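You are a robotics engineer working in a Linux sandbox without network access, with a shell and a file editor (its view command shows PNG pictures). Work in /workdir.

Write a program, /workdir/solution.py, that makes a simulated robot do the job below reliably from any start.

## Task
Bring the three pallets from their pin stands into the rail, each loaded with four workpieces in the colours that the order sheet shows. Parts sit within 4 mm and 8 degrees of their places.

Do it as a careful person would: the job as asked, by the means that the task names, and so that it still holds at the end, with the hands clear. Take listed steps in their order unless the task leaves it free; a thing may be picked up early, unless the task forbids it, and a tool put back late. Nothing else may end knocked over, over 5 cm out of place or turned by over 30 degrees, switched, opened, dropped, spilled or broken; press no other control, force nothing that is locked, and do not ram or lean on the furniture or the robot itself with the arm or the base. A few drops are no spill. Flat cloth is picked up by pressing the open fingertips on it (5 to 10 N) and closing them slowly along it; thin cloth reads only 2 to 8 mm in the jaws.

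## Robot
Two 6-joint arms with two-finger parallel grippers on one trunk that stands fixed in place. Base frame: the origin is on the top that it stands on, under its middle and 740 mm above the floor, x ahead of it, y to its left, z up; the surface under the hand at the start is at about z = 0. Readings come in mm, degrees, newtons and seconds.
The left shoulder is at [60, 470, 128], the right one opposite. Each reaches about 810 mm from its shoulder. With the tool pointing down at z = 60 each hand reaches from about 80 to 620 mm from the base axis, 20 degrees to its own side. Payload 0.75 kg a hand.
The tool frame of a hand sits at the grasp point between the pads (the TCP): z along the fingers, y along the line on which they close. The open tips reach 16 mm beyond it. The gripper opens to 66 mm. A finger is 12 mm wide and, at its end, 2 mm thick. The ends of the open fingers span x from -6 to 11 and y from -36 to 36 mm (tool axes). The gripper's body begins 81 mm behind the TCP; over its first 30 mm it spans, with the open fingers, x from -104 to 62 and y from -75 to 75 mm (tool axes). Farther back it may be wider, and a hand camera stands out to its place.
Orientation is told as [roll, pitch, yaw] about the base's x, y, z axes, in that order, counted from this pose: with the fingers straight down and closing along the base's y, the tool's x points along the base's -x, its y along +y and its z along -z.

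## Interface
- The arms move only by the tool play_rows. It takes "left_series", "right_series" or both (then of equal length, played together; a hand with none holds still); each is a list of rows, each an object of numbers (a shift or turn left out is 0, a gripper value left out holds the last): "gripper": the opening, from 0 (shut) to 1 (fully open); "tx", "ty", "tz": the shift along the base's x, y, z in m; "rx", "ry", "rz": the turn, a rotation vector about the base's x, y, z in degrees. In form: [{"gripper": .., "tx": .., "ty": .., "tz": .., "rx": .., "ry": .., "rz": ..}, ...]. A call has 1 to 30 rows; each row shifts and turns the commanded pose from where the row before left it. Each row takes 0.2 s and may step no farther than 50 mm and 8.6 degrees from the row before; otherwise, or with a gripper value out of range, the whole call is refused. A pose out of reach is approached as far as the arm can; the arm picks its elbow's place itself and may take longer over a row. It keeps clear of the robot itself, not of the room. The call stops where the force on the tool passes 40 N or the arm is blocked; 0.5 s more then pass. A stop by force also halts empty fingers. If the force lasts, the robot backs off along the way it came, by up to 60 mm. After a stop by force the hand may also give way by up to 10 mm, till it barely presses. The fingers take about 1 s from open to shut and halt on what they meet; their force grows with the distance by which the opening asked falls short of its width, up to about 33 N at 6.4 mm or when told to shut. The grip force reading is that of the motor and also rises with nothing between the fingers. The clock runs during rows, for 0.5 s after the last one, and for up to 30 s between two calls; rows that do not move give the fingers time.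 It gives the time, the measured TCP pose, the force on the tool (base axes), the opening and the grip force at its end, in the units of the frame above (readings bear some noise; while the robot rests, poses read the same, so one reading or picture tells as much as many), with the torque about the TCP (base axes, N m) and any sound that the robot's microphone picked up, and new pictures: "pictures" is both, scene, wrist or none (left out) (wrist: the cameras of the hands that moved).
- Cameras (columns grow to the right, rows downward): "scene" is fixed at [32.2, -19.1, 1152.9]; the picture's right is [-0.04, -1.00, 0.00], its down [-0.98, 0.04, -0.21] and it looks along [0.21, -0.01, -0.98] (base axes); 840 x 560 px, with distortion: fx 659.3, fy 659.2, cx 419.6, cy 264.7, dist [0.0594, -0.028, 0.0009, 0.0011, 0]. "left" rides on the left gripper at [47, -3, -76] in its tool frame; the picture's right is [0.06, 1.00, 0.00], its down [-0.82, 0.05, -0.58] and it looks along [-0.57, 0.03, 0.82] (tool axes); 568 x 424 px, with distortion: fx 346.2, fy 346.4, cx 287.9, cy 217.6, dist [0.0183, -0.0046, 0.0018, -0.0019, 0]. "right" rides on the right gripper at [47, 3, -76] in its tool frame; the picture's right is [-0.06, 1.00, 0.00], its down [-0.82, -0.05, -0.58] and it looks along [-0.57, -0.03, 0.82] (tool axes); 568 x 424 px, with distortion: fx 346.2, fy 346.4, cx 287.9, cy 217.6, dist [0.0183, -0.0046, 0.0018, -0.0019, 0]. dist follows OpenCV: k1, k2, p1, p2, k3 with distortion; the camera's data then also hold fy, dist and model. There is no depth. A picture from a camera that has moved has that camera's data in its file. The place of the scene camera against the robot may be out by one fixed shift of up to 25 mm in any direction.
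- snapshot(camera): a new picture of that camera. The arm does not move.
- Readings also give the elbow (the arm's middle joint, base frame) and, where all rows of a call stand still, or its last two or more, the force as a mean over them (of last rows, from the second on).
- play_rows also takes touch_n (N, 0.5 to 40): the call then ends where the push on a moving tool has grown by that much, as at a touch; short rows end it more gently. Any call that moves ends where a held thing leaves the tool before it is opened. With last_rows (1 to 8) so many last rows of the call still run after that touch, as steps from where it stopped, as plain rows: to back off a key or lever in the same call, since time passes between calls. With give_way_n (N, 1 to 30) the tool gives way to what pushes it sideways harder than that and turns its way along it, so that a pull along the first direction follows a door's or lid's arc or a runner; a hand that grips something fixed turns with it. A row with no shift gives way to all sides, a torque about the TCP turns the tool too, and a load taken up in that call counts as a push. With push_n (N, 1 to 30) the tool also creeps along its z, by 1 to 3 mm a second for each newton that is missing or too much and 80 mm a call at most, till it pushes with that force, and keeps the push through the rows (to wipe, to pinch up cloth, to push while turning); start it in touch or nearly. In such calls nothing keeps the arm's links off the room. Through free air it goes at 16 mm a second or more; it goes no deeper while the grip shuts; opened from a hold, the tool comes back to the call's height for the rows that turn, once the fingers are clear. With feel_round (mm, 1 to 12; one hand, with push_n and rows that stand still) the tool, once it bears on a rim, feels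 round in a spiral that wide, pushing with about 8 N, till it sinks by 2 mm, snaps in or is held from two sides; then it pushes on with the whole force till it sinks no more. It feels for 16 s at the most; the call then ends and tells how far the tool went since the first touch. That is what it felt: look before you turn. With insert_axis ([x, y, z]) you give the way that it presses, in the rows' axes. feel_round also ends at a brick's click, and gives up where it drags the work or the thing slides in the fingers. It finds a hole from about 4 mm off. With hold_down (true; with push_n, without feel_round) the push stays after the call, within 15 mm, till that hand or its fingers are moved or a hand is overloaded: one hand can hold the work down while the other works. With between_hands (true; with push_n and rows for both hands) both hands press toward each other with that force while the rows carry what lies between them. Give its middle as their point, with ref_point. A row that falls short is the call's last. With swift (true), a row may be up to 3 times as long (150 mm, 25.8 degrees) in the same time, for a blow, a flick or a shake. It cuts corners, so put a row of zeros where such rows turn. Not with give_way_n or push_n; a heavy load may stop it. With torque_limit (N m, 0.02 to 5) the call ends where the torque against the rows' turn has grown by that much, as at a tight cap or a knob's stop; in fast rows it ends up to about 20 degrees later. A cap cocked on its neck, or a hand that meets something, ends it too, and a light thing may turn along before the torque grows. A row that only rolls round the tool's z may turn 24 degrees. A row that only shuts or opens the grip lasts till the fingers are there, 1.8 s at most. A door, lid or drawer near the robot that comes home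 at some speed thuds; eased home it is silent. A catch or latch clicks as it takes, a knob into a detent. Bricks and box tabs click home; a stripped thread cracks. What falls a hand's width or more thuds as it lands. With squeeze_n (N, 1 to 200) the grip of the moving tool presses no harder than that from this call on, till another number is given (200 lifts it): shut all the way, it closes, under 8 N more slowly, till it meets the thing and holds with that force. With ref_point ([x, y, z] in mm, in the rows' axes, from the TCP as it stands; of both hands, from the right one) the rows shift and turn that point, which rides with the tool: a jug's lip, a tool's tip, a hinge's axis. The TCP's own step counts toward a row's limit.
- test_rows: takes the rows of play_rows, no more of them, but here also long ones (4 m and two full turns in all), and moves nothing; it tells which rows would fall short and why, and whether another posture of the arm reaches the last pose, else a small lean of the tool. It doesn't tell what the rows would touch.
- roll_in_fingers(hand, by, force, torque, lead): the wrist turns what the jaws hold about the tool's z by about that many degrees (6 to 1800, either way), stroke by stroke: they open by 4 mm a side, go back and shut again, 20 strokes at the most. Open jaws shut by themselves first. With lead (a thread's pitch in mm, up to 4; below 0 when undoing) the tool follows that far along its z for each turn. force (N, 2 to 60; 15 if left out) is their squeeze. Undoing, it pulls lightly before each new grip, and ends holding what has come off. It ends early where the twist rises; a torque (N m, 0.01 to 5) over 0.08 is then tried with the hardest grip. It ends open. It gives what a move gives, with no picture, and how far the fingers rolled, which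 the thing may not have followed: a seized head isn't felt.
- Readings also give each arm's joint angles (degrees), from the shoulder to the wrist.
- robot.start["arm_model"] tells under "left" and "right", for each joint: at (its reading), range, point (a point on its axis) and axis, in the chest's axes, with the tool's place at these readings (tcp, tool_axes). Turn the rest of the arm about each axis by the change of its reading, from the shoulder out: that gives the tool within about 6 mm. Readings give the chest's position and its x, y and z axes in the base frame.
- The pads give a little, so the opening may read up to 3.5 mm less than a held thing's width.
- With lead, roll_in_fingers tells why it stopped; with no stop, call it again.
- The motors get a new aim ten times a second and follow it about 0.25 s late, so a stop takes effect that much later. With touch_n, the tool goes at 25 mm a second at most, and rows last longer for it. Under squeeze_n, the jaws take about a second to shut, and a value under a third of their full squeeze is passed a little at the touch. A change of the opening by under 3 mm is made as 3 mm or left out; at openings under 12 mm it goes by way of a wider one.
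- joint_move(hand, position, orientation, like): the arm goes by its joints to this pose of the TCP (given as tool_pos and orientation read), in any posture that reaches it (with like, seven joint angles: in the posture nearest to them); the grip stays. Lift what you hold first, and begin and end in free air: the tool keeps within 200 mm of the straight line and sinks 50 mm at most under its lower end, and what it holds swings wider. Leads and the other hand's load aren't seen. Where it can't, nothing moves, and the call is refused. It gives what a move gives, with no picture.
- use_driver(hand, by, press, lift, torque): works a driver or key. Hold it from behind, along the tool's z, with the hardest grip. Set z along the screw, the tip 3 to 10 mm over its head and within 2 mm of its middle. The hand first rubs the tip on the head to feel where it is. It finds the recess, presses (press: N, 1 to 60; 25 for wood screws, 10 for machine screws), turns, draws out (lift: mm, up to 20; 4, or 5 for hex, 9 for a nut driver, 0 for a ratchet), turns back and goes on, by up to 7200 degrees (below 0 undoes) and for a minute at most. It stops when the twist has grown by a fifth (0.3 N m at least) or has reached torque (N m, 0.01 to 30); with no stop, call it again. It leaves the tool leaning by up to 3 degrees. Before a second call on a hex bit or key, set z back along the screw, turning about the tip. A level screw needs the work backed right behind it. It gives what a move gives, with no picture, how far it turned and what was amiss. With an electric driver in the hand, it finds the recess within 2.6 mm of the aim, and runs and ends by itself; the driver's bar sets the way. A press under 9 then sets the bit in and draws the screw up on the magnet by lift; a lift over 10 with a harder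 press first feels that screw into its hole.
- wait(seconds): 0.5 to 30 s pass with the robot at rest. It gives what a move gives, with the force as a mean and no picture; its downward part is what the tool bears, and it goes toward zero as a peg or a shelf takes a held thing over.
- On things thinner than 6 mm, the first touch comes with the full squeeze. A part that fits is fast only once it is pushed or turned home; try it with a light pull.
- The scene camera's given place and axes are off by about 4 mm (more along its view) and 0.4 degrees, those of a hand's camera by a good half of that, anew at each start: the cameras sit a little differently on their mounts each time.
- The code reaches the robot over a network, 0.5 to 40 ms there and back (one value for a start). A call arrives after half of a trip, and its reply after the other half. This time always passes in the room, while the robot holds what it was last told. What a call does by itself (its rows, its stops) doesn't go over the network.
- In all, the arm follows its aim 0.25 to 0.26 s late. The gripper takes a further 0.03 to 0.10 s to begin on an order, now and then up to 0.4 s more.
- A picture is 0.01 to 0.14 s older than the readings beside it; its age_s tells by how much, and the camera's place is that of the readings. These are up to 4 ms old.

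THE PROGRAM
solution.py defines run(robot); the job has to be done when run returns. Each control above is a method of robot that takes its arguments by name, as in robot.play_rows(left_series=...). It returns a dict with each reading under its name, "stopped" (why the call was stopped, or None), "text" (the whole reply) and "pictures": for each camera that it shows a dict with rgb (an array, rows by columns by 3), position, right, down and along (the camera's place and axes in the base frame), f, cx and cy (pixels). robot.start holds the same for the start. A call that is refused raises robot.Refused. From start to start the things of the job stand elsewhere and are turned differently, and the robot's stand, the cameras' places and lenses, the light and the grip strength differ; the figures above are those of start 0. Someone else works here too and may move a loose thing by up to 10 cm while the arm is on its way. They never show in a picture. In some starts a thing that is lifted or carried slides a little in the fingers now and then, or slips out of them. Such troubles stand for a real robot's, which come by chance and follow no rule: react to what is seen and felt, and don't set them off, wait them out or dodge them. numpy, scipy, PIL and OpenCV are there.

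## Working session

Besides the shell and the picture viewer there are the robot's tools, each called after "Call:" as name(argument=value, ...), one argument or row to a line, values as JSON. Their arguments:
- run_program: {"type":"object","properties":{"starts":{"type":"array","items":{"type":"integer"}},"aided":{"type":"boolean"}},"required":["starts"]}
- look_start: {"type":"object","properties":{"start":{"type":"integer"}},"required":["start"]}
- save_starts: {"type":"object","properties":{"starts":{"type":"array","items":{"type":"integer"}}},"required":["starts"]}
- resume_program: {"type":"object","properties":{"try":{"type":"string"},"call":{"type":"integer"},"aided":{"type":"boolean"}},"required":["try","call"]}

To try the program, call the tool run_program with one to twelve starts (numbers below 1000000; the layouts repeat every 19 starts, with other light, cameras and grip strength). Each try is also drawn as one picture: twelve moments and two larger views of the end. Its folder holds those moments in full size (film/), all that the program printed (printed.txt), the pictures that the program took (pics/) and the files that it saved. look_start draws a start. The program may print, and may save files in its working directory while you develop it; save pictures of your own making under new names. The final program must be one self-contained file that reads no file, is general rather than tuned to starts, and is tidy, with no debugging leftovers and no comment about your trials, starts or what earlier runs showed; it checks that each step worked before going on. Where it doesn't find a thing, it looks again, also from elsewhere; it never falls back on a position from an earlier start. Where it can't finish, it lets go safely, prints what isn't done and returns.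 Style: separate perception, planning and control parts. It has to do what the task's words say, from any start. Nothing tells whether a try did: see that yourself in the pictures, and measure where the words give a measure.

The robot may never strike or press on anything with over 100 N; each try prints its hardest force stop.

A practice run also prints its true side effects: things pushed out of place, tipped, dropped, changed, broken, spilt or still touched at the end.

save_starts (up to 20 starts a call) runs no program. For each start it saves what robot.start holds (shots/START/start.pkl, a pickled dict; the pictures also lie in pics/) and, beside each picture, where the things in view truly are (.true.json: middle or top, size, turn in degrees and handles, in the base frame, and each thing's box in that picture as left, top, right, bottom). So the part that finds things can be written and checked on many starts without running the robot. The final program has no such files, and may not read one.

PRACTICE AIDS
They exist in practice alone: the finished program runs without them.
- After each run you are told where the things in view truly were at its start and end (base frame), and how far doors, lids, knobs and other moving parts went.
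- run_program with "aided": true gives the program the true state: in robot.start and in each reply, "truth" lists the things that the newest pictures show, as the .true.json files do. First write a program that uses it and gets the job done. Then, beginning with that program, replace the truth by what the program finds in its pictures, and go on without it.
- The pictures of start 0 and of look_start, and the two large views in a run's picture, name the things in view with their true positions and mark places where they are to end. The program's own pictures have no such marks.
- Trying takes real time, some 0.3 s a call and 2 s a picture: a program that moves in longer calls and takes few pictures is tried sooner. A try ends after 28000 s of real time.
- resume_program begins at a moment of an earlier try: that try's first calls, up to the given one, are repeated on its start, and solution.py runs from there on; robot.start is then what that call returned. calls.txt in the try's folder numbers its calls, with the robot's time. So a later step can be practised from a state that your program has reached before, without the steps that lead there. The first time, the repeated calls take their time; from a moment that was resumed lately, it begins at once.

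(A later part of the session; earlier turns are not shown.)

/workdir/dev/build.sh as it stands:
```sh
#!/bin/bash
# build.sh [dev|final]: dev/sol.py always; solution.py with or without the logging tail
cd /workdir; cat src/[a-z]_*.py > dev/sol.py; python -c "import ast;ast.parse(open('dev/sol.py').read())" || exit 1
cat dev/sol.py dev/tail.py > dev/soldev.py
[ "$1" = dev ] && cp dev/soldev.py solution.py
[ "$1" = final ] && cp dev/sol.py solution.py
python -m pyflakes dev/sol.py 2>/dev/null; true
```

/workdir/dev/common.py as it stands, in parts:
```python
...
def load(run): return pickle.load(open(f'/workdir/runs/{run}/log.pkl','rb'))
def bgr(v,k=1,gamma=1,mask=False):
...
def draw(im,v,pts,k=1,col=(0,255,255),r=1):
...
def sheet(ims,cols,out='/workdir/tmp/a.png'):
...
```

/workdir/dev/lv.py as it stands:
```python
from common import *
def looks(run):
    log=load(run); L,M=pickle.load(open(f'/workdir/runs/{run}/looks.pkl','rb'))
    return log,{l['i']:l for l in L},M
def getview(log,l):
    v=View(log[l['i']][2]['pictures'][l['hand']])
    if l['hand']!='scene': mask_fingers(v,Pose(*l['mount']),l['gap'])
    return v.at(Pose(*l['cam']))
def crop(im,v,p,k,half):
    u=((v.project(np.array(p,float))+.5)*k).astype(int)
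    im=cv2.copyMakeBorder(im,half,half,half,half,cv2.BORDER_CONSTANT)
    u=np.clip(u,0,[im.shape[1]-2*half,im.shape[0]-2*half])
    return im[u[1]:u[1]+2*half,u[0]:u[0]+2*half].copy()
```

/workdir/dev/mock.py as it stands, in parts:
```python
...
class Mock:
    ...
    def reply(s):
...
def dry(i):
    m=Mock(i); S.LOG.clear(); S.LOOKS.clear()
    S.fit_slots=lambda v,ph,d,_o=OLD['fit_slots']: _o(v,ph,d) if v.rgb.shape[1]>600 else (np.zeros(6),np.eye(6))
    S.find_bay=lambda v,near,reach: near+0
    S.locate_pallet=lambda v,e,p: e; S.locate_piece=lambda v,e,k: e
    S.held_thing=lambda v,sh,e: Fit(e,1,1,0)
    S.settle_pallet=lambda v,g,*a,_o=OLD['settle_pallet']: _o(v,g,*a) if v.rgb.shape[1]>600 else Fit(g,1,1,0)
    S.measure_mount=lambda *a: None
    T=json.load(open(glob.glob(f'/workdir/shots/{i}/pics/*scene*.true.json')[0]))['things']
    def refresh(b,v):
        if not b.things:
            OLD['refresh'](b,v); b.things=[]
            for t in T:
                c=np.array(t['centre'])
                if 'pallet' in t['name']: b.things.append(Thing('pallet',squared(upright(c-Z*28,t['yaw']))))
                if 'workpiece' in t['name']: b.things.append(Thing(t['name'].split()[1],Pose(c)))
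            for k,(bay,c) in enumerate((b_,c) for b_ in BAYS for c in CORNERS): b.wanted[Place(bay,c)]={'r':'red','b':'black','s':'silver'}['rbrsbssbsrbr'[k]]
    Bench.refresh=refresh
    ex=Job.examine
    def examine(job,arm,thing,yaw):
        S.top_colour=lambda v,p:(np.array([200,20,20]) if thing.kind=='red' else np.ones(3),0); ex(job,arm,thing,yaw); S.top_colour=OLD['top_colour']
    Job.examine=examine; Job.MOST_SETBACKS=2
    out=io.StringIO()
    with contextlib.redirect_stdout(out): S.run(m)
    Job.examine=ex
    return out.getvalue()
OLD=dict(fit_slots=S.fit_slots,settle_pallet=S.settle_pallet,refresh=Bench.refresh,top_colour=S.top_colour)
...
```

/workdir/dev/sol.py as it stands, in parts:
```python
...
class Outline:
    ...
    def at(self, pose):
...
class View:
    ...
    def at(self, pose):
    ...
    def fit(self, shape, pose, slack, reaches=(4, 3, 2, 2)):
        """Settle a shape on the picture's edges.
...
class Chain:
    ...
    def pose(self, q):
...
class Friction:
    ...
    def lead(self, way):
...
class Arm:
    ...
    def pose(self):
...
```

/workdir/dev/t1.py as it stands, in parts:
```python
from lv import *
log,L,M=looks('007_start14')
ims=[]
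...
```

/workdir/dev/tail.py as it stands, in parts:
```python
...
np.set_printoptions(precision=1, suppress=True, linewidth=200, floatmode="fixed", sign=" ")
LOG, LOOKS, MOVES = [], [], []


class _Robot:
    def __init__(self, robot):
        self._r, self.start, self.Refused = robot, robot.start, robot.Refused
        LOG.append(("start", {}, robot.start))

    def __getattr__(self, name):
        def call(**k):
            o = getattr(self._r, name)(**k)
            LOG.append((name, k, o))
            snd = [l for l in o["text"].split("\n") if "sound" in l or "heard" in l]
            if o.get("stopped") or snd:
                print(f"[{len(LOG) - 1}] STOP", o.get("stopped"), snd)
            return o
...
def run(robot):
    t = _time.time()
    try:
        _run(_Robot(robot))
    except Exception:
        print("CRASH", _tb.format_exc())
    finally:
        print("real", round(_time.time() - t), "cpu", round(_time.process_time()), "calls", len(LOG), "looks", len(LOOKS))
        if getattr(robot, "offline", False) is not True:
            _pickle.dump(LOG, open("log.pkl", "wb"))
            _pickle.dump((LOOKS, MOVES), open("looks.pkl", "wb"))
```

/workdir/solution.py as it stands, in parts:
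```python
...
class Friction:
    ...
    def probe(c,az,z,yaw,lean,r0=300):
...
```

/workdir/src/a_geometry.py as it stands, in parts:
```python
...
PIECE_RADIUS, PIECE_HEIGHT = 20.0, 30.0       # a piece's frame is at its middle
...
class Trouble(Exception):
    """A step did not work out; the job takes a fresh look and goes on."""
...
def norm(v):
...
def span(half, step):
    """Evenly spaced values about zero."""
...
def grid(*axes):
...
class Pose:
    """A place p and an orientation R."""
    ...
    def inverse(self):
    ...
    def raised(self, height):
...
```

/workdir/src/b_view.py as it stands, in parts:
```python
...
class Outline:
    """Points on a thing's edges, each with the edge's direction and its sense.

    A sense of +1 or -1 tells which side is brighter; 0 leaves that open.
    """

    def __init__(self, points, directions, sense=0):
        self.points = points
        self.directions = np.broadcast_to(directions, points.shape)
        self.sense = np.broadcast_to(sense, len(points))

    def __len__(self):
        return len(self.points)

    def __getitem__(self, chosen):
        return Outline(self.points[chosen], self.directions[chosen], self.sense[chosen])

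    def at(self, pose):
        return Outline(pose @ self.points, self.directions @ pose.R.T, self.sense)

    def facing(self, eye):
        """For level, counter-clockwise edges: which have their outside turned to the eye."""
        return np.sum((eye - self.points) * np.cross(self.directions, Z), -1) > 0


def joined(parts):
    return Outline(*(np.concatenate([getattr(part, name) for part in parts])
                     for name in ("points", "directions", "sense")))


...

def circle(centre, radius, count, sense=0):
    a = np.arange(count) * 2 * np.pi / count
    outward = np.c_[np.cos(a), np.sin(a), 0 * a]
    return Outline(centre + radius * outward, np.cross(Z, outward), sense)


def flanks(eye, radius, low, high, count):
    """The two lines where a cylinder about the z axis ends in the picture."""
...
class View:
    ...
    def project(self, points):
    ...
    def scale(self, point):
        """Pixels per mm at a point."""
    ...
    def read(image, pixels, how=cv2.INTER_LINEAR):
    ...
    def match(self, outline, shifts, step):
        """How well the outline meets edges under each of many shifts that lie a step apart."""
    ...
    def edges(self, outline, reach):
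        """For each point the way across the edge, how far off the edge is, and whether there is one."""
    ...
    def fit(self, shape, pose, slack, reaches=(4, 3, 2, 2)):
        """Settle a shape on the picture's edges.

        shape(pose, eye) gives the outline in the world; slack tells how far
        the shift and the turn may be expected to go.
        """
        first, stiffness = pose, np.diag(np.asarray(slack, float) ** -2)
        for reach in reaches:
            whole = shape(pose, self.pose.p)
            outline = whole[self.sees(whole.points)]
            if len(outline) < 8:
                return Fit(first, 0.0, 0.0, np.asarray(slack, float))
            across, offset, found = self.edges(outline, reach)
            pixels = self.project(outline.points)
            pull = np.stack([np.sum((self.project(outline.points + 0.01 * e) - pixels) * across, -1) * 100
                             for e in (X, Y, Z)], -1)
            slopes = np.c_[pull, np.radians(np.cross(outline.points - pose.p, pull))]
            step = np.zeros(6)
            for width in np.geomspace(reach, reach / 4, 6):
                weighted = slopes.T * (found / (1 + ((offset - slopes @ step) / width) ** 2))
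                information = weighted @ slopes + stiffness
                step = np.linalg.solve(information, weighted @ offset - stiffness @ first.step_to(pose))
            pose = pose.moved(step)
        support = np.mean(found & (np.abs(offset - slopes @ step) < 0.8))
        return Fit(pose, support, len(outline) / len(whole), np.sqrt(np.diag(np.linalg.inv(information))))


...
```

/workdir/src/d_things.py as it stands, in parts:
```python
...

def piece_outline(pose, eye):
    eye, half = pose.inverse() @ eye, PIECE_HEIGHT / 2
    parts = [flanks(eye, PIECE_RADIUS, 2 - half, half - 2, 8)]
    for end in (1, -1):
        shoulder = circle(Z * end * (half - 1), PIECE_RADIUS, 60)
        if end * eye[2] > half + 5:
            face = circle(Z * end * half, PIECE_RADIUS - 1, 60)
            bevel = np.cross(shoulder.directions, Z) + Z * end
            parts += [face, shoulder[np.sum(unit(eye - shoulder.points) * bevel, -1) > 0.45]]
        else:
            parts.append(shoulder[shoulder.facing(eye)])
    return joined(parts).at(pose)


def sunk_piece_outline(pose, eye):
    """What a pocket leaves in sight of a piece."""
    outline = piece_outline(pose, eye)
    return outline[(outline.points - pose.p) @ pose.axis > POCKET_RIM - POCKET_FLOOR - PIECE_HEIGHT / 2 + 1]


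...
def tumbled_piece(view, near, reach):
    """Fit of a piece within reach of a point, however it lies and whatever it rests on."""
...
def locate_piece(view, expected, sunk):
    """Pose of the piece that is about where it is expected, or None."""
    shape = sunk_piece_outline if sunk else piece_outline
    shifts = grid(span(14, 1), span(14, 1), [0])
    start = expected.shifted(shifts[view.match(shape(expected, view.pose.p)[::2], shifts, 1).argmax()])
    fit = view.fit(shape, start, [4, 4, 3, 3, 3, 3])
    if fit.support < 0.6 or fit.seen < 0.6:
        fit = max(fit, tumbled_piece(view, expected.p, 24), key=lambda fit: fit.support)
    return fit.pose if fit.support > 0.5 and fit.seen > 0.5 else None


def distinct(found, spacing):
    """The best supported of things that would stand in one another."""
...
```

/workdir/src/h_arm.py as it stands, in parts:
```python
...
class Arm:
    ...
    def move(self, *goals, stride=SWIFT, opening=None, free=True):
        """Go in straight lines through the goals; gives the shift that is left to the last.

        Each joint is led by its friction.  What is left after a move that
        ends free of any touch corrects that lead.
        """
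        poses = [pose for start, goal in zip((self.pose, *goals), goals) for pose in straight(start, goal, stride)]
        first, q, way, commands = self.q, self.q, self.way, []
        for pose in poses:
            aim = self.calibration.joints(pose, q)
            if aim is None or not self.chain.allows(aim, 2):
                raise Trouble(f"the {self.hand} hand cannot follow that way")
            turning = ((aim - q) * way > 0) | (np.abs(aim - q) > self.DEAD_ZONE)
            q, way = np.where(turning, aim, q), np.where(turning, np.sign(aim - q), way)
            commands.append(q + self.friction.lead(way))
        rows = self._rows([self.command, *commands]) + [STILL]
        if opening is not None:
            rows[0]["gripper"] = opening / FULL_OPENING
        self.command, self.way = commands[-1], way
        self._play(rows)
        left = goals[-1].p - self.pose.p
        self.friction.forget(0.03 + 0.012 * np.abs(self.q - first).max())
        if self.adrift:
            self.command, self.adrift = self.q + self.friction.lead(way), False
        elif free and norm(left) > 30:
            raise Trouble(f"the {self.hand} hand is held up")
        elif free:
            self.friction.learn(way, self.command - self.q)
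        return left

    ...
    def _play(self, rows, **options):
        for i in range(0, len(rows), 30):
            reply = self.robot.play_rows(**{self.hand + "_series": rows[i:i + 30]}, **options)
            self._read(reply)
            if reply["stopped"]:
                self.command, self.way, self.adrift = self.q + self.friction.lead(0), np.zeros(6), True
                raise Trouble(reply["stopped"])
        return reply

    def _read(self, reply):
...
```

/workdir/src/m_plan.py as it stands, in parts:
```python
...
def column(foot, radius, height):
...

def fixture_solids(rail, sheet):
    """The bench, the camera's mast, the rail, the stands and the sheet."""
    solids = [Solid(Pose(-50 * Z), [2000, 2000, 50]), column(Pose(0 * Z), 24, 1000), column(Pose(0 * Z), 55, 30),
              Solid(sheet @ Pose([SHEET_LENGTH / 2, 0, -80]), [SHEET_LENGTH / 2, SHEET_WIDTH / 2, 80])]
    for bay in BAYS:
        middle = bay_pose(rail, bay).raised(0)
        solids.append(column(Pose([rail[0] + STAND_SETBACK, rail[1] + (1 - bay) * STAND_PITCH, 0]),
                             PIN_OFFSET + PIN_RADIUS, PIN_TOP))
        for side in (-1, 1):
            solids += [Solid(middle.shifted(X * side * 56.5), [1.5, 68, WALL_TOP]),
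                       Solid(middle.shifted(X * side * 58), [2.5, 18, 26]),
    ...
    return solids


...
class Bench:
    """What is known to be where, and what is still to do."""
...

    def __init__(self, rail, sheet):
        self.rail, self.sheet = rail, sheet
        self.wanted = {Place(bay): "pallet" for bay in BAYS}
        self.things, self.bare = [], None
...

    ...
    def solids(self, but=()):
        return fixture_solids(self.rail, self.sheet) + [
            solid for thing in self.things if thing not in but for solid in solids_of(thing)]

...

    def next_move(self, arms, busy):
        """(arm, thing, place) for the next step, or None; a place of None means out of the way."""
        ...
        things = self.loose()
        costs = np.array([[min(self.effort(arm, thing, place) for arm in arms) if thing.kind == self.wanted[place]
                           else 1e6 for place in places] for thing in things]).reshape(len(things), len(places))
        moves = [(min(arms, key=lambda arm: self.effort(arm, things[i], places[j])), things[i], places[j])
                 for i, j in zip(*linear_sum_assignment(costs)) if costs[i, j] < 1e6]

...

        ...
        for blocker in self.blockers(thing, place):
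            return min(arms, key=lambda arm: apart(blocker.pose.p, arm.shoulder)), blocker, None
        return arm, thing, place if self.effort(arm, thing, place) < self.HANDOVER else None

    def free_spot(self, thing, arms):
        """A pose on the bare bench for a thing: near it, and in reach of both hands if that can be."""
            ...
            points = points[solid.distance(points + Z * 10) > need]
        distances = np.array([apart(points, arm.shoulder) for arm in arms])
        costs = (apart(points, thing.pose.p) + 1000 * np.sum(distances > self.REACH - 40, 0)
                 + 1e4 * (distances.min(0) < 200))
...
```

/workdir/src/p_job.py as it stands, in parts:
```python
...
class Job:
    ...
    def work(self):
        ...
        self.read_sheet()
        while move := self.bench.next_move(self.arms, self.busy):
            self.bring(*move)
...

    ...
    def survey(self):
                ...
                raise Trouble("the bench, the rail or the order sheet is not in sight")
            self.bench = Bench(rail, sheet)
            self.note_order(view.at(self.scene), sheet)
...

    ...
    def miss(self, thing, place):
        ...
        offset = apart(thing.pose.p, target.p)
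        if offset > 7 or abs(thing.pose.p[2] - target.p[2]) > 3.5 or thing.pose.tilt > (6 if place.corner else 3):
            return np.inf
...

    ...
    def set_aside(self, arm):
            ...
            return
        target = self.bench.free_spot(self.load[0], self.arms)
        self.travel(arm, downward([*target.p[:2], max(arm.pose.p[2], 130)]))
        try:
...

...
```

Call:
run_program(
  starts=[0],
  aided=true,
)

```text
start 0: the program ran to its end; ended at 4 s after 97 calls; force stops 0; side effects: none; picture: runs/008_start0/film.png
truly, at the start (base frame, mm): practice pallet middle [410.0, 235.0, 82.0], turned -90.0 degrees; practice pallet middle [410.0, 75.0, 82.0], turned -90.0 degrees; practice pallet middle [410.0, -85.0, 82.0], turned -90.0 degrees; tall red workpiece middle [329.0, 421.0, 19.0], turned 79.0 degrees; tall silver workpiece middle [274.0, 504.0, 19.0], turned 79.0 degrees; tall red workpiece middle [315.0, 353.0, 19.0], turned 79.0 degrees; tall black workpiece middle [246.0, 366.0, 19.0], turned 79.0 degrees; tall silver workpiece middle [342.0, 490.0, 19.0], turned 79.0 degrees; tall black workpiece middle [411.0, -295.0, 19.0], turned 73.0 degrees; tall black workpiece middle [260.0, 435.0, 19.0], turned 79.0 degrees; tall silver workpiece middle [364.0, -207.0, 19.0], turned 73.0 degrees; tall black workpiece middle [391.0, -362.0, 19.0], turned 73.0 degrees; tall red workpiece middle [324.0, -341.0, 19.0], turned 73.0 degrees; tall silver workpiece middle [431.0, -228.0, 19.0], turned 73.0 degrees; tall red workpiece middle [344.0, -274.0, 19.0], turned 73.0 degrees; green centre cap middle [435.0, -705.0, 8.0], turned -90.0 degrees
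truly, at the end (base frame, mm): practice pallet middle [410.0, 235.0, 82.0], turned -90.0 degrees; practice pallet middle [410.0, 75.0, 82.0], turned -90.0 degrees; practice pallet middle [410.0, -85.0, 82.0], turned -90.0 degrees; tall red workpiece middle [329.0, 421.0, 19.0], turned 79.0 degrees; tall silver workpiece middle [274.0, 504.0, 19.0], turned 79.0 degrees; tall red workpiece middle [315.0, 353.0, 19.0], turned 79.0 degrees; tall black workpiece middle [246.0, 366.0, 19.0], turned 79.0 degrees; tall silver workpiece middle [342.0, 490.0, 19.0], turned 79.0 degrees; tall black workpiece middle [411.0, -295.0, 19.0], turned 73.0 degrees; tall black workpiece middle [260.0, 435.0, 19.0], turned 79.0 degrees; tall silver workpiece middle [364.0, -207.0, 19.0], turned 73.0 degrees; tall black workpiece middle [391.0, -362.0, 19.0], turned 73.0 degrees; tall red workpiece middle [324.0, -341.0, 19.0], turned 73.0 degrees; tall silver workpiece middle [431.0, -228.0, 19.0], turned 73.0 degrees; tall red workpiece middle [344.0, -274.0, 19.0], turned 73.0 degrees; green centre cap middle [435.0, -705.0, 8.0], turned -90.0 degrees
uld fall short': "row 2 (row 2: the arm would meet the robot's body; short by 96.0 mm and 0.0 degrees; no clear posture reaches the last pose from here)", 'truth': [{'name': 'practice pallet', 'centre': [410.0, 235.0, 82.0], 'size': [104.0, 104.0, 56.0], 'yaw': -90.0, 'tilt': 0, 'foot_top_z': [54.0, 110.0]}, {'name': 'practice pallet', 'centre': [410.0, 75.0, 82.0], 'size': [104.0, 104.0, 56.0], 'yaw': -90.0, 'tilt': 0, 'foot_top_z': [54.0, 110.0]}, {'name': 'practice pallet', 'centre': [410.0, -85.0, 82.0], 'size': [104.0, 104.0, 56.0], 'yaw': -90.0, 'tilt': 0, 'foot_top_z': [54.0, 110.0]}, {'name': 'tall red workpiece', 'centre': [329.0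, 421.0, 19.0], 'size': [40.0, 40.0, 30.0], 'yaw': 79.0, 'tilt': 0, 'foot_top_z': [4.0, 34.0]}, {'name': 'tall silver workpiece', 'centre': [274.0, 504.0, 19.0], 'size': [40.0, 40.0, 30.0], 'yaw': 79.0, 'tilt': 0, 'foot_top_z': [4.0, 34.0]}, {'name': 'tall red workpiece', 'centre': [315.0, 353.0, 19.0], 'size': [40.0, 40.0, 30.0], 'yaw': 79.0, 'tilt': 0, 'foot_top_z': [4.0, 34.0]}, {'name': 'tall black workpiece', 'centre': [246.0, 366.0, 19.0], 'size': [40.0, 40.0, 30.0], 'yaw': 79.0, 'tilt': 0, 'foot_top_z': [4.0, 34.0]}, {'name': 'tall silver workpiece', 'centre': [342.0, 490.0, 19.0], 'size': [40.0, 40.0, 30.0], 'yaw': 79.0, 'tilt': 0, 'foot_top_z': [4.0, 34.0]}, {'name': 'tall black workpiece', 'centre': [411.0, -295.0, 19.0], 'size': [40.0, 40.0, 30.0], 'yaw': 73.0, 'tilt': 0, 'foot_top_z': [4.0, 34.0]}, {'name': 'tall black workpiece', 'centre': [260.0, 435.0, 19.0], 'size': [40.0, 40.0, 30.0], 'yaw': 79.0, 'tilt': 0, 'foot_top_z': [4.0, 34.0]}, {'name': 'tall silver workpiece', 'centre': [364.0, -207.0, 19.0], 'size': [40.0, 40.0, 30.0], 'yaw': 73.0, 'tilt': 0, 'foot_top_z': [4.0, 34.0]}, {'name': 'tall black workpiece', 'centre': [391.0, -362.0, 19.0], 'size': [40.0, 40.0, 30.0], 'yaw': 73.0, 'tilt': 0, 'foot_top_z': [4.0, 34.0]}, {'name': 'tall red workpiece', 'centre': [324.0, -341.0, 19.0], 'size': [40.0, 40.0, 30.0], 'yaw': 73.0, 'tilt': 0, 'foot_top_z': [4.0, 34.0]}, {'name': 'tall silver workpiece', 'centre': [431.0, -228.0, 19.0], 'size': [40.0, 40.0, 30.0], 'yaw': 73.0, 'tilt': 0, 'foot_top_z': [4.0, 34.0]}, {'name': 'tall red workpiece', 'centre': [344.0, -274.0, 19.0], 'size': [40.0, 40.0, 30.0], 'yaw': 73.0, 'tilt': 0, 'foot_top_z': [4.0, 34.0]}, {'name': 'green centre cap', 'centre': [435.0, -705.0, 8.0], 'size': [22.0, 22.0, 15.0], 'yaw': -90.0, 'tilt':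 0, 'foot_top_z': [0.0, 15.0]}], 'pictures': {}}
```

```bash
cd /workdir; cp tmp/keep.py solution.py; python3 - <<'E'
import pickle,re
P=pickle.load(open('runs/008_start0/probe.pkl','rb'))
print({k:v for k,v in P[0][5].items() if k!='truth'})
from collections import defaultdict
T=defaultdict(list)
for c,az,z,yaw,lean,o in P[1:]:
    t=o['text']; m=re.findall(r"row (\d): ([^;]*); short by ([\d.]+) mm",t)
    T[(c[1],az,lean,z)].append(f"y{yaw}:"+(",".join(f"r{a}={40+float(s):.0f}{'' if 'body' in b else '('+b[:18]+')'}" for a,b,s in m) if m else 'ok'))
for k,v in T.items(): print(k,' '.join(v))
E
```

```text
{'stopped': None, 'text': "left hand would fall short: row 2 (row 2: the arm would meet the robot's body; short by 96.0 mm and 0.0 degrees; no clear posture reaches the last pose from here)", 'left hand would fall short': "row 2 (row 2: the arm would meet the robot's body; short by 96.0 mm and 0.0 degrees; no clear posture reaches the last pose from here)", 'pictures': {}}
(np.float64(470.0), 0, 0, 20) y0:r2=139 y30:r2=164 y60:r2=174 y90:r2=172 y-45:r2=171
(np.float64(470.0), 0, 0, 36) y0:r2=136 y30:r2=163 y60:r2=174 y90:r2=171 y-45:r2=170
(np.float64(470.0), 0, 0, 60) y0:r2=127 y30:r2=151 y60:r2=163 y90:r2=162 y-45:r2=156
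(np.float64(470.0), 0, 0, 90) y0:r2=121 y30:r2=139 y60:r2=147 y90:r2=146 y-45:r2=142
(np.float64(470.0), 0, 0, 120) y0:r2=67 y30:r2=85 y60:r2=96 y90:r2=97 y-45:r2=96
(np.float64(470.0), 0, 0, 160) y0:ok y30:r2=44 y60:r2=56 y90:r2=55 y-45:r2=47
(np.float64(470.0), -45, 0, 20) y0:r2=137 y30:r2=166 y60:r2=182 y90:r2=178 y-45:r2=173
(np.float64(470.0), -45, 0, 36) y0:r2=135 y30:r2=163 y60:r2=181 y90:r2=175 y-45:r2=171
(np.float64(470.0), -45, 0, 60) y0:r2=126 y30:r2=151 y60:r2=168 y90:r2=167 y-45:r2=157
(np.float64(470.0), -45, 0, 90) y0:r2=122 y30:r2=141 y60:r2=153 y90:r2=153 y-45:r2=145
(np.float64(470.0), -45, 0, 120) y0:r2=67 y30:r2=84 y60:r2=95 y90:r2=97 y-45:r2=96
(np.float64(470.0), -45, 0, 160) y0:ok y30:ok y60:r2=56 y90:r2=55 y-45:r2=47
(np.float64(470.0), 0, -16, 36) y0:r2=151 y45:r2=185 y90:r2=186
(np.float64(470.0), 0, 16, 36) y0:r2=124 y45:r2=154 y90:r2=157
(np.float64(470.0), 0, 32, 36) y0:r2=127 y45:r2=147 y90:r2=147
(np.float64(470.0), 0, -16, 90) y0:r2=120 y45:r2=150 y90:r2=151
(np.float64(470.0), 0, 16, 90) y0:r2=125 y45:r2=144 y90:r2=105
(np.float64(470.0), 0, 32, 90) y0:r2=128 y45:r2=104 y90:r2=105
(np.float64(0.0), 0, 0, 36) y0:r2=76 y45:r2=90 y-45:r2=90
(np.float64(0.0), 0, 0, 90) y0:r2=58 y45:r2=62 y-45:r2=63
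(np.float64(0.0), 0, 0, 160) y0:ok y45:ok y-45:ok
(np.float64(0.0), 30, 0, 36) y0:r2=77 y45:r2=65 y-45:r2=101
(np.float64(0.0), 30, 0, 90) y0:r2=55 y45:ok y-45:r2=75
(np.float64(0.0), 30, 0, 160) y0:ok y45:ok y-45:r2=51
```

```bash
cd /workdir/dev; cat > ds.py <<'E'
"""dataset of examine-pictures of pieces from printed logs"""
from lv import *
import re
def pieces(runs):
    out=[]
    for run in runs:
        log,L,M=looks(run); kind=None
        import os
        f=f'/workdir/runs/{run}/dev.txt'
        for line in open(f if os.path.exists(f) else f'/workdir/runs/{run}/printed.txt'):
            m=re.match(r"\[(\d+) t\d+\] MOVE \w+ (\w+) \[(.*?)\]",line)
            if m: kind=m[2]; p=np.array(m[3].split(),float); p[2]=21 if p[2]>20.6 else 19
            m=re.match(r"\[(\d+) t\d+\] +settle_pallet measure_pocket",line)
            m=re.match(r"\[(\d+) t\d+\] +mv lower \w \[(.*?)\]",line)
            if m and kind!='pallet': p=np.array(m[2].split(),float); p[2]=21
            m=re.match(r"\[(\d+) t\d+\] +miss \S+ pallet",line)
            m=re.match(r"\[(\d+) t\d+\] +fit locate_piece",line)
            if m: out.append((run,int(m[1]),kind,p.copy(),getview(log,L[int(m[1])])))
    return out
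E
cat > t2.py <<'E'
from ds import *
D=pieces(['007_start0','007_start6','007_start14'])
print(len(D))
pickle.dump(D,open('/workdir/tmp/D.pkl','wb'))
ims=[]
def ring(pose,eye): return circle(Z*14.5,19.5,60).at(pose)
for kind in ('black','red','silver'):
  for z in (19,21):
    sel=[d for d in D if d[2]==kind and d[3][2]==z]
    for d in (sel[0],sel[5]):
        run,i,kind,p,v=d
        sh=grid(span(6,.5),span(6,.5),[0]); p=p+sh[v.match(ring(Pose(p),None),sh,.7).argmax()]
        p=v.fit(ring,Pose(p),[3,3,.01,.01,.01,.01]).pose.p
        im=bgr(v,3,.6)
        draw(im,v,p+circle(Z*15,19,24).points,3,(0,255,255),.7); draw(im,v,p+circle(Z*14,20,24).points,3,(0,255,0),.7); draw(im,v,p+circle(-Z*(14 if z==19 else 3.7),20 if z==19 else 21.3,24).points,3,(255,255,0),.7)
        ims.append(crop(im,v,p+Z*8,3,190))
sheet(ims,4)
E
python3 t2.py
```

```text
87
```

View /workdir/tmp/a.png

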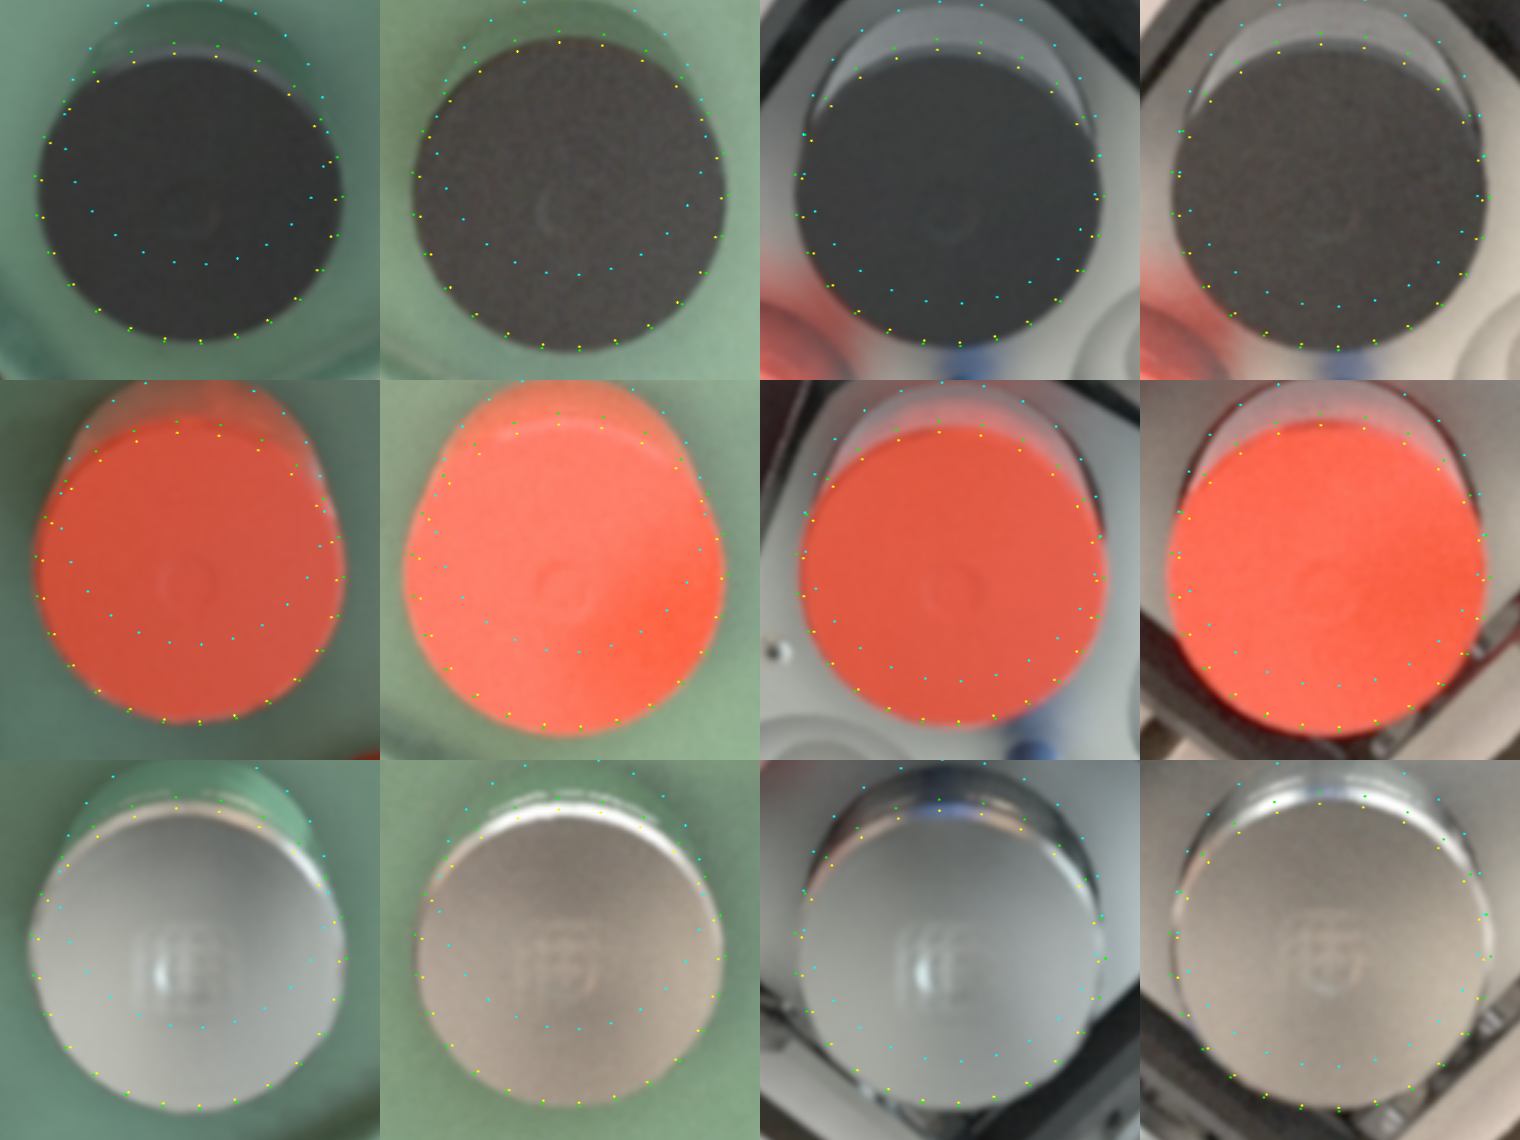

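```bash
cd /workdir; python3 - <<'E'
import re
p='src/b_view.py'; s=open(p).read()
s=s.replace('''    """Points on a thing's edges, each with the edge's direction and its sense.

    A sense of +1 or -1 tells which side is brighter; 0 leaves that open.
    """

    def __init__(self, points, directions, sense=0):
        self.points = points
        self.directions = np.broadcast_to(directions, points.shape)
        self.sense = np.broadcast_to(sense, len(points))
''','''    """Points on a thing's edges, each with the edge's direction, sense and play.

    A sense of +1 or -1 tells which side is brighter; 0 leaves that open.
    The play is how far to either side the edge may show, as on a bevel.
    """

    def __init__(self, points, directions, sense=0, play=0.0):
        self.points = points
        self.directions = np.broadcast_to(directions, points.shape)
        self.sense = np.broadcast_to(sense, len(points))
        self.play = np.broadcast_to(play, len(points))
''')
s=s.replace("self.directions[chosen], self.sense[chosen])","self.directions[chosen], self.sense[chosen], self.play[chosen])")
s=s.replace("self.directions @ pose.R.T, self.sense)","self.directions @ pose.R.T, self.sense, self.play)")
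s=s.replace('("points", "directions", "sense")','("points", "directions", "sense", "play")')
s=s.replace('''def circle(centre, radius, count, sense=0):''','''def circle(centre, radius, count, sense=0, play=0.0):''')
s=s.replace("np.cross(Z, outward), sense)","np.cross(Z, outward), sense, play)")
s=s.replace('''            across, offset, found = self.edges(outline, reach)
            pixels = self.project(outline.points)
''','''            across, offset, found = self.edges(outline, reach + outline.play.max() * self.scale(pose.p))
            pixels, play = self.project(outline.points), outline.play * self.scale(pose.p)
''')
s=s.replace('''                weighted = slopes.T * (found / (1 + ((offset - slopes @ step) / width) ** 2))''','''                weighted = slopes.T * (found / (1 + play ** 2 + ((offset - slopes @ step) / width) ** 2))''')
s=s.replace("< 0.8))\n        return Fit","< 0.8 + play))\n        return Fit")
open(p,'w').write(s)
p='src/d_things.py'; s=open(p).read()
old=s[s.index("def piece_outline"):s.index("def sunk_piece_outline")]
new='''def piece_outline(pose, eye):
    eye, half = pose.inverse() @ eye, PIECE_HEIGHT / 2
    parts = [flanks(eye, PIECE_RADIUS, 2 - half, half - 2, 6)]
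    for end in (1, -1):
        shoulder = circle(Z * end * (half - 1), PIECE_RADIUS, 60)
        near = shoulder.facing(eye)
        if end * eye[2] > half + 5:
            bevel = circle(Z * end * (half - 0.5), PIECE_RADIUS - 0.5, 60, play=0.6)
            parts += [shoulder[~near], bevel[near]]
        else:
            parts.append(shoulder[near][::2])
    return joined(parts).at(pose)


'''
s=s.replace(old,new)
open(p,'w').write(s)
E
dev/build.sh; cd dev; cat > t3.py <<'E'
from ds import *
D=pieces(['007_start0','007_start6','007_start14'])
from collections import defaultdict
T=defaultdict(list)
for run,i,kind,p,v in D:
    if run=='007_start14' and i in (310,313): continue
    shape=sunk_piece_outline if p[2]==21 else piece_outline
    sh=grid(span(14,1),span(14,1),[0]); st=Pose(p+sh[v.match(shape(Pose(p),v.pose.p)[::2],sh,1).argmax()])
    a=v.fit(shape,st,[4,4,3,3,3,3]); b=v.fit(shape,st,[4,4,.3,.3,.3,.3]); c=tumbled_piece(v,p,24)
    T[kind,p[2]].append([a.pose.p[2]-p[2],a.pose.tilt,a.support,b.pose.p[2]-p[2],b.support,c.support,min(c.pose.tilt,180-c.pose.tilt),norm(c.pose.p-a.pose.p)])
for k,t in T.items():
    t=np.array(t); print(k,len(t)); print(' mean',t.mean(0)); print(' min ',t.min(0)); print(' max ',t.max(0))
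E
python3 t3.py
```

```text
('red', np.float64(19.0)) 12
 mean [ 1.54  1.00  0.93  0.40  0.88  0.94  1.08  0.11]
 min  [ 0.91  0.14  0.84  0.24  0.51  0.84  0.24  0.02]
 max  [ 2.78  1.29  0.98  0.50  0.98  0.98  1.39  0.41]
('red', np.float64(21.0)) 15
 mean [ 1.05  1.49  0.91  0.28  0.88  0.90  1.69  0.34]
 min  [ 0.48  0.88  0.84  0.18  0.75  0.77  0.77  0.03]
 max  [ 1.69  2.13  0.97  0.40  0.94  0.98  6.91  2.29]
('black', np.float64(19.0)) 14
 mean [  0.11   0.98   0.83   0.02   0.85   0.88  10.77   2.39]
 min  [-1.57  0.43  0.77 -0.32  0.75  0.83  0.33  0.03]
 max  [  0.80   1.41   0.90   0.19   0.90   0.98  40.70   8.15]
('black', np.float64(21.0)) 20
 mean [  0.69   2.25   0.76   0.18   0.72   0.78  16.43   3.56]
 min  [-0.46  0.93  0.51  0.07  0.53  0.64  0.84  0.09]
 max  [  2.88   5.54   0.91   0.29   0.90   0.94  39.19   8.28]
('silver', np.float64(19.0)) 12
 mean [-0.16  1.60  0.75 -0.03  0.72  0.77  6.49  1.52]
 min  [-2.05  0.78  0.67 -0.26  0.53  0.71  0.83  0.06]
 max  [  2.01   3.24   0.80   0.27   0.83   0.83  36.55   6.75]
('silver', np.float64(21.0)) 12
 mean [-1.77  4.09  0.71 -0.05  0.60  0.61 33.02 11.80]
 min  [-3.10  2.09  0.62 -0.23  0.29  0.44  4.99  1.08]
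 max  [  0.04   5.70   0.79   0.11   0.84   0.80  89.43  34.82]
```

```bash
cd /workdir/dev; cat > t3.py <<'E'
from ds import *
import sol
D=pieces(['007_start0','007_start6','007_start14'])
from collections import defaultdict
def make(fr,fp,nr,np_):
    def po(pose, eye):
        eye, half = pose.inverse() @ eye, PIECE_HEIGHT / 2
        parts = [flanks(eye, PIECE_RADIUS, 2 - half, half - 2, 6)]
        for end in (1, -1):
            shoulder = circle(Z * end * (half - 1), PIECE_RADIUS, 60)
            near = shoulder.facing(eye)
            if end * eye[2] > half + 5:
                parts += [circle(Z * end * (half - 1+fr), PIECE_RADIUS - fr, 60, play=fp)[~near], circle(Z * end * (half - 1+nr), PIECE_RADIUS - nr, 60, play=np_)[near]]
            else:
                parts.append(shoulder[near][::2])
        return joined(parts).at(pose)
    return po
for par in ((0,0,.5,.6),(.15,.2,.5,.6),(.3,.3,.5,.6),(.15,.2,.7,.6),(.15,.3,.6,.9)):
  sol.piece_outline=make(*par); T=defaultdict(list)
  for run,i,kind,p,v in D:
    if run=='007_start14' and i in (310,313): continue
    shape=sunk_piece_outline if p[2]==21 else sol.piece_outline
    sh=grid(span(14,1),span(14,1),[0]); st=Pose(p+sh[v.match(shape(Pose(p),v.pose.p)[::2],sh,1).argmax()])
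    a=v.fit(shape,st,[4,4,3,.3,.3,.3]); b=v.fit(shape,st,[4,4,.1,.1,.1,.1])
    T[kind,p[2]].append([a.pose.p[2]-p[2],a.support,b.support])
  print(par)
  for k,t in T.items():
    t=np.array(t); print('  ',k[0],k[1],'dz %.1f..%.1f'%(t[:,0].min(),t[:,0].max()),'sup %.2f/%.2f fixed %.2f/%.2f'%(t[:,1].mean(),t[:,1].min(),t[:,2].mean(),t[:,2].min()))
E
python3 t3.py
```

```text
(0, 0, 0.5, 0.6)
   red 19.0 dz 0.7..2.6 sup 0.94/0.83 fixed 0.84/0.45
   red 21.0 dz 0.7..2.0 sup 0.89/0.79 fixed 0.86/0.66
   black 19.0 dz -1.3..0.6 sup 0.87/0.83 fixed 0.86/0.75
   black 21.0 dz 0.4..2.5 sup 0.71/0.53 fixed 0.71/0.56
   silver 19.0 dz -2.7..1.8 sup 0.75/0.64 fixed 0.72/0.55
   silver 21.0 dz -3.2..0.9 sup 0.66/0.53 fixed 0.62/0.35
(0.15, 0.2, 0.5, 0.6)
   red 19.0 dz 1.2..3.0 sup 0.94/0.83 fixed 0.87/0.52
   red 21.0 dz 1.1..2.4 sup 0.92/0.81 fixed 0.89/0.74
   black 19.0 dz -0.8..1.3 sup 0.86/0.82 fixed 0.86/0.76
   black 21.0 dz 0.8..3.8 sup 0.79/0.68 fixed 0.73/0.59
   silver 19.0 dz -2.3..2.3 sup 0.79/0.69 fixed 0.75/0.63
   silver 21.0 dz -3.0..1.5 sup 0.72/0.60 fixed 0.70/0.49
(0.3, 0.3, 0.5, 0.6)
   red 19.0 dz 1.5..3.4 sup 0.93/0.89 fixed 0.86/0.47
   red 21.0 dz 1.5..3.0 sup 0.92/0.79 fixed 0.88/0.71
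   black 19.0 dz -0.6..1.8 sup 0.84/0.79 fixed 0.87/0.77
   black 21.0 dz 1.3..4.2 sup 0.80/0.65 fixed 0.73/0.57
   silver 19.0 dz -1.7..2.4 sup 0.79/0.69 fixed 0.75/0.64
   silver 21.0 dz -2.5..1.9 sup 0.75/0.65 fixed 0.76/0.57
(0.15, 0.2, 0.7, 0.6)
   red 19.0 dz 1.2..3.0 sup 0.91/0.87 fixed 0.74/0.47
   red 21.0 dz 1.2..2.8 sup 0.88/0.76 fixed 0.81/0.69
   black 19.0 dz -0.8..1.2 sup 0.85/0.82 fixed 0.82/0.67
   black 21.0 dz 1.4..3.7 sup 0.78/0.54 fixed 0.71/0.53
   silver 19.0 dz -2.0..2.2 sup 0.77/0.69 fixed 0.71/0.47
   silver 21.0 dz -2.8..1.6 sup 0.69/0.53 fixed 0.63/0.49
(0.15, 0.3, 0.6, 0.9)
   red 19.0 dz 1.0..2.9 sup 0.96/0.92 fixed 0.91/0.58
   red 21.0 dz 1.1..2.4 sup 0.93/0.78 fixed 0.92/0.84
   black 19.0 dz -0.8..1.1 sup 0.87/0.83 fixed 0.88/0.85
   black 21.0 dz 1.0..3.4 sup 0.80/0.62 fixed 0.75/0.57
   silver 19.0 dz -1.9..2.0 sup 0.84/0.72 fixed 0.82/0.71
   silver 21.0 dz -2.3..0.9 sup 0.80/0.65 fixed 0.79/0.62
```

```bash
cd /workdir; python3 - <<'E'
def sub(p,a,b,n=1):
    s=open(p).read(); assert a in s,(p,a); open(p,'w').write(s.replace(a,b))
sub('src/d_things.py','''        shoulder = circle(Z * end * (half - 1), PIECE_RADIUS, 60)
        near = shoulder.facing(eye)
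        if end * eye[2] > half + 5:
            bevel = circle(Z * end * (half - 0.5), PIECE_RADIUS - 0.5, 60, play=0.6)
''','''        shoulder = circle(Z * end * (half - 0.9), PIECE_RADIUS - 0.1, 60, play=0.3)
        near = shoulder.facing(eye)
        if end * eye[2] > half + 5:
            bevel = circle(Z * end * (half - 0.4), PIECE_RADIUS - 0.6, 60, play=0.9)
''')
sub('src/d_things.py','''    fit = view.fit(shape, start, [4, 4, 3, 3, 3, 3])
    if fit.support < 0.6 or fit.seen < 0.6:''','''    fit = view.fit(shape, start, [4, 4, 2, 0.3, 0.3, 0.3])
    if fit.support < 0.58 or fit.seen < 0.6:''')
sub('src/d_things.py','''    return fit.pose if fit.support > 0.5 and fit.seen > 0.5 else None


def distinct''','''    return fit.pose if fit.support > 0.58 and fit.seen > 0.5 else None


def distinct''')
sub('src/p_job.py','''> 3.5 or thing.pose.tilt > (6 if place.corner else 3):''','''> 4.5 or thing.pose.tilt > (7 if place.corner else 3):''')
sub('src/h_arm.py','''            raise Trouble(f"the {self.hand} hand is held up")''','''            self._halt(f"the {self.hand} hand is held up")''')
sub('src/h_arm.py','''            if reply["stopped"]:
                self.command, self.way, self.adrift = self.q + self.friction.lead(0), np.zeros(6), True
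                raise Trouble(reply["stopped"])
        return reply
''','''            if reply["stopped"] or "out of reach" in reply["text"]:
                self._halt(reply["stopped"] or f"the {self.hand} hand fell short")
        return reply

    def _halt(self, reason):
        """The robot now aims for about where the tool is, and no longer for what it was told."""
        self.command, self.way, self.adrift = self.q + self.friction.lead(0), np.zeros(6), True
        raise Trouble(reason)
''')
sub('src/m_plan.py','''def fixture_solids(rail, sheet):
    """The bench, the camera's mast, the rail, the stands and the sheet."""
''','''def fixture_solids(rail, sheet, arms):
    """The bench, the camera's mast, the sheet, the arms' bases, the stands and the rail."""
''')
sub('src/m_plan.py','''SHEET_WIDTH / 2, 80])]
''','''SHEET_WIDTH / 2, 80])]
    solids += [column(Pose(arm.shoulder).raised(0), 80, 195) for arm in arms]
''')
sub('src/m_plan.py','''    def __init__(self, rail, sheet):
        self.rail, self.sheet = rail, sheet''','''    def __init__(self, rail, sheet, arms):
        self.rail, self.sheet, self.arms = rail, sheet, arms''')
sub('src/m_plan.py','fixture_solids(self.rail, self.sheet)','fixture_solids(self.rail, self.sheet, self.arms)')
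sub('src/m_plan.py','def next_move(self, arms, busy):','def next_move(self, busy):')
sub('src/m_plan.py','for arm in arms) if thing','for arm in self.arms) if thing')
sub('src/m_plan.py','(min(arms, key=lambda arm: self.effort','(min(self.arms, key=lambda arm: self.effort')
sub('src/m_plan.py','return min(arms, key','return min(self.arms, key')
sub('src/m_plan.py','def free_spot(self, thing, arms):','def free_spot(self, thing):')
sub('src/m_plan.py','arm.shoulder) for arm in arms])\n        costs','arm.shoulder) for arm in self.arms])\n        costs')
sub('src/p_job.py','Bench(rail, sheet)','Bench(rail, sheet, self.arms)')
sub('src/p_job.py','next_move(self.arms, self.busy)','next_move(self.busy)')
sub('src/p_job.py','free_spot(self.load[0], self.arms)','free_spot(self.load[0])')
sub('dev/tail.py','''LOG, LOOKS, MOVES = [], [], []
''','''LOG, LOOKS, MOVES = [], [], []
import builtins as _b
_TEXT = []


def print(*a):
    _TEXT.append(" ".join(map(str, a)))
    if _sys._getframe(1).f_code.co_name in ("run", "give_up", "set_aside"):
        _b.print(_TEXT[-1][:120] if "CRASH" not in _TEXT[-1] else _TEXT[-1][-600:])
    elif "mock" in _sys.argv[0] and "-v" in _sys.argv:
        _b.print(_TEXT[-1])
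''')
sub('dev/tail.py','''            _pickle.dump(LOG, open("log.pkl", "wb"))''','''            open("dev.txt", "w").write("\\n".join(_TEXT) + "\\n")
            _pickle.dump(LOG, open("log.pkl", "wb"))''')
sub('dev/tail.py','''            if o.get("stopped") or snd:
                print(f"[{len(LOG) - 1}] STOP", o.get("stopped"), snd)''','''            snd += [l for l in o["text"].split("\\n") if "out of reach" in l or "left the" in l or "slid" in l]
            if o.get("stopped") or snd:
                print(f"[{len(LOG) - 1}] STOP", o.get("stopped"), snd)''')
E
dev/build.sh dev; cat dev/mock.py | head -80; cd dev; timeout 500 python3 mock.py "[14]" | tail -5; du -sh ../runs/007*; df -h /workdir | tail -1
```

```text
"""Kinematic dry run: real scene picture for the first survey, true poses for the hand cameras."""
import sys,pickle,json,glob,io,contextlib,time
sys.path.insert(0,'/workdir/dev')
import soldev as S, numpy as np
from soldev import *
from scipy.spatial.transform import Rotation as Rot
class Refused(Exception): pass
class Mock:
    offline=True; Refused=Refused
    def __init__(s,i):
        s.start=pickle.load(open(f'/workdir/shots/{i}/start.pkl','rb')); s.t=0; s.rng=np.random.default_rng(i)
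        s.ch={h:Chain(s.start,h) for h in('left','right')}
        s.q={h:read_joints(s.ch[h],s.start,h) for h in s.ch}; s.qc=dict(s.q); s.cmd={h:downward(s.ch[h].pose(s.q[h]).p+[2,1,4]) for h in s.ch}
        s.gap={h:65.9 for h in s.ch}; s.job=None; s.minroom=99
    def reply(s):
        o=dict(stopped=None,text='',t=s.t,pictures=s.start['pictures'])
        for h in s.ch:
            P=s.ch[h].pose(s.q[h]); j=np.zeros(7); j[JOINTS]=s.q[h]
            o.update({h+'_tool_pos':P.p.round(1),h+'_orientation':Rot.from_matrix(P.R@np.diag([-1,1,-1])).as_euler('xyz',degrees=True).round(1),h+'_joint angles':j.round(1),h+'_finger_gap':s.gap[h],h+'_wrist_force':[0,0,0]})
        return o
    def snapshot(s,camera): return dict(text='',pictures=s.start['pictures'])
    def play_rows(s,pictures=None,**k):
        (key,rows),=k.items(); h=key.split('_')[0]; assert 0<len(rows)<=30
        w=np.array([.28,.6,.42,.22,.12,.25])
        for r in rows:
            v=np.array([r.get(n,0) for n in('tx','ty','tz','rx','ry','rz')])*[1e3,1e3,1e3,1,1,1]
            assert norm(v[:3])<=50 and norm(v[3:])<=8.6
            s.cmd[h]=s.cmd[h].moved(v); q=s.ch[h].inverse(s.cmd[h],s.q[h]); assert q is not None,'command out of reach'
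            s.q[h]=np.clip(s.q[h],q-w,q+w); s.t+=.2
            if 'gripper' in r: s.gap[h]=r['gripper']*66 or (15.1 if s.gap[h]<40 else 38.8)
        s.t+=.5
        return s.reply()
def dry(i):
    m=Mock(i); S.LOG.clear(); S.LOOKS.clear()
    S.fit_slots=lambda v,ph,d,_o=OLD['fit_slots']: _o(v,ph,d) if v.rgb.shape[1]>600 else (np.zeros(6),np.eye(6))
    S.find_bay=lambda v,near,reach: near+0
    S.locate_pallet=lambda v,e,p: e; S.locate_piece=lambda v,e,k: e
    S.held_thing=lambda v,sh,e: Fit(e,1,1,0)
    S.settle_pallet=lambda v,g,*a,_o=OLD['settle_pallet']: _o(v,g,*a) if v.rgb.shape[1]>600 else Fit(g,1,1,0)
    S.measure_mount=lambda *a: None
    T=json.load(open(glob.glob(f'/workdir/shots/{i}/pics/*scene*.true.json')[0]))['things']
    def refresh(b,v):
        if not b.things:
            OLD['refresh'](b,v); b.things=[]
            for t in T:
                c=np.array(t['centre'])
                if 'pallet' in t['name']: b.things.append(Thing('pallet',squared(upright(c-Z*28,t['yaw']))))
                if 'workpiece' in t['name']: b.things.append(Thing(t['name'].split()[1],Pose(c)))
            for k,(bay,c) in enumerate((b_,c) for b_ in BAYS for c in CORNERS): b.wanted[Place(bay,c)]={'r':'red','b':'black','s':'silver'}['rbrsbssbsrbr'[k]]
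    Bench.refresh=refresh
    ex=Job.examine
    def examine(job,arm,thing,yaw):
        S.top_colour=lambda v,p:(np.array([200,20,20]) if thing.kind=='red' else np.ones(3),0); ex(job,arm,thing,yaw); S.top_colour=OLD['top_colour']
    Job.examine=examine; Job.MOST_SETBACKS=2
    out=io.StringIO()
    with contextlib.redirect_stdout(out): S.run(m)
    Job.examine=ex
OLD=dict(fit_slots=S.fit_slots,settle_pallet=S.settle_pallet,refresh=Bench.refresh,top_colour=S.top_colour)
if __name__=='__main__':
    for i in eval(sys.argv[1]):
        o=dry(i); open(f'/workdir/tmp/dry{i}.txt','w').write(o)
        L=o.split('\n'); print(i,[l for l in L if l and l[0] not in '[ ' ][:2], sum('MOVE' in l for l in L),[l for l in L if l.startswith('[')][-1][:14])
        if 'CRASH' in o: print(o[-1500:])
76M	../runs/007_start0
92M	../runs/007_start14
83M	../runs/007_start6
/dev/vda        252G  2.5G   79G   4% /Traceback (most recent call last):
  File "/workdir/dev/mock.py", line 63, in <module>
    L=o.split('\n'); print(i,[l for l in L if l and l[0] not in '[ ' ][:2], sum('MOVE' in l for l in L),[l for l in L if l.startswith('[')][-1][:14])
                                                                                                        ~~~~~~~~~~~~~~~~~~~~~~~~~~~~~~~~~~~^^^^
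IndexError: list index out of range
```

```bash
cd /workdir/dev; sed -i 's/    return out.getvalue()/    o="\\n".join(S._TEXT); S._TEXT.clear(); return o/' mock.py; timeout 550 python3 mock.py "[14,8]" | tail -5
```

```text
(no output)
```

```bash
cd /workdir/dev; tail -5 mock.py; python3 - <<'E'
s=open('/workdir/dev/mock.py').read()
print('join' in s)
E
timeout 250 python3 mock.py "[14]"; echo rc $?
```

```text
if __name__=='__main__':
    for i in eval(sys.argv[1]):
        o=dry(i); open(f'/workdir/tmp/dry{i}.txt','w').write(o)
        L=o.split('\n'); print(i,[l for l in L if l and l[0] not in '[ ' ][:2], sum('MOVE' in l for l in L),[l for l in L if l.startswith('[')][-1][:14])
        if 'CRASH' in o: print(o[-1500:])
True
rc 0
```

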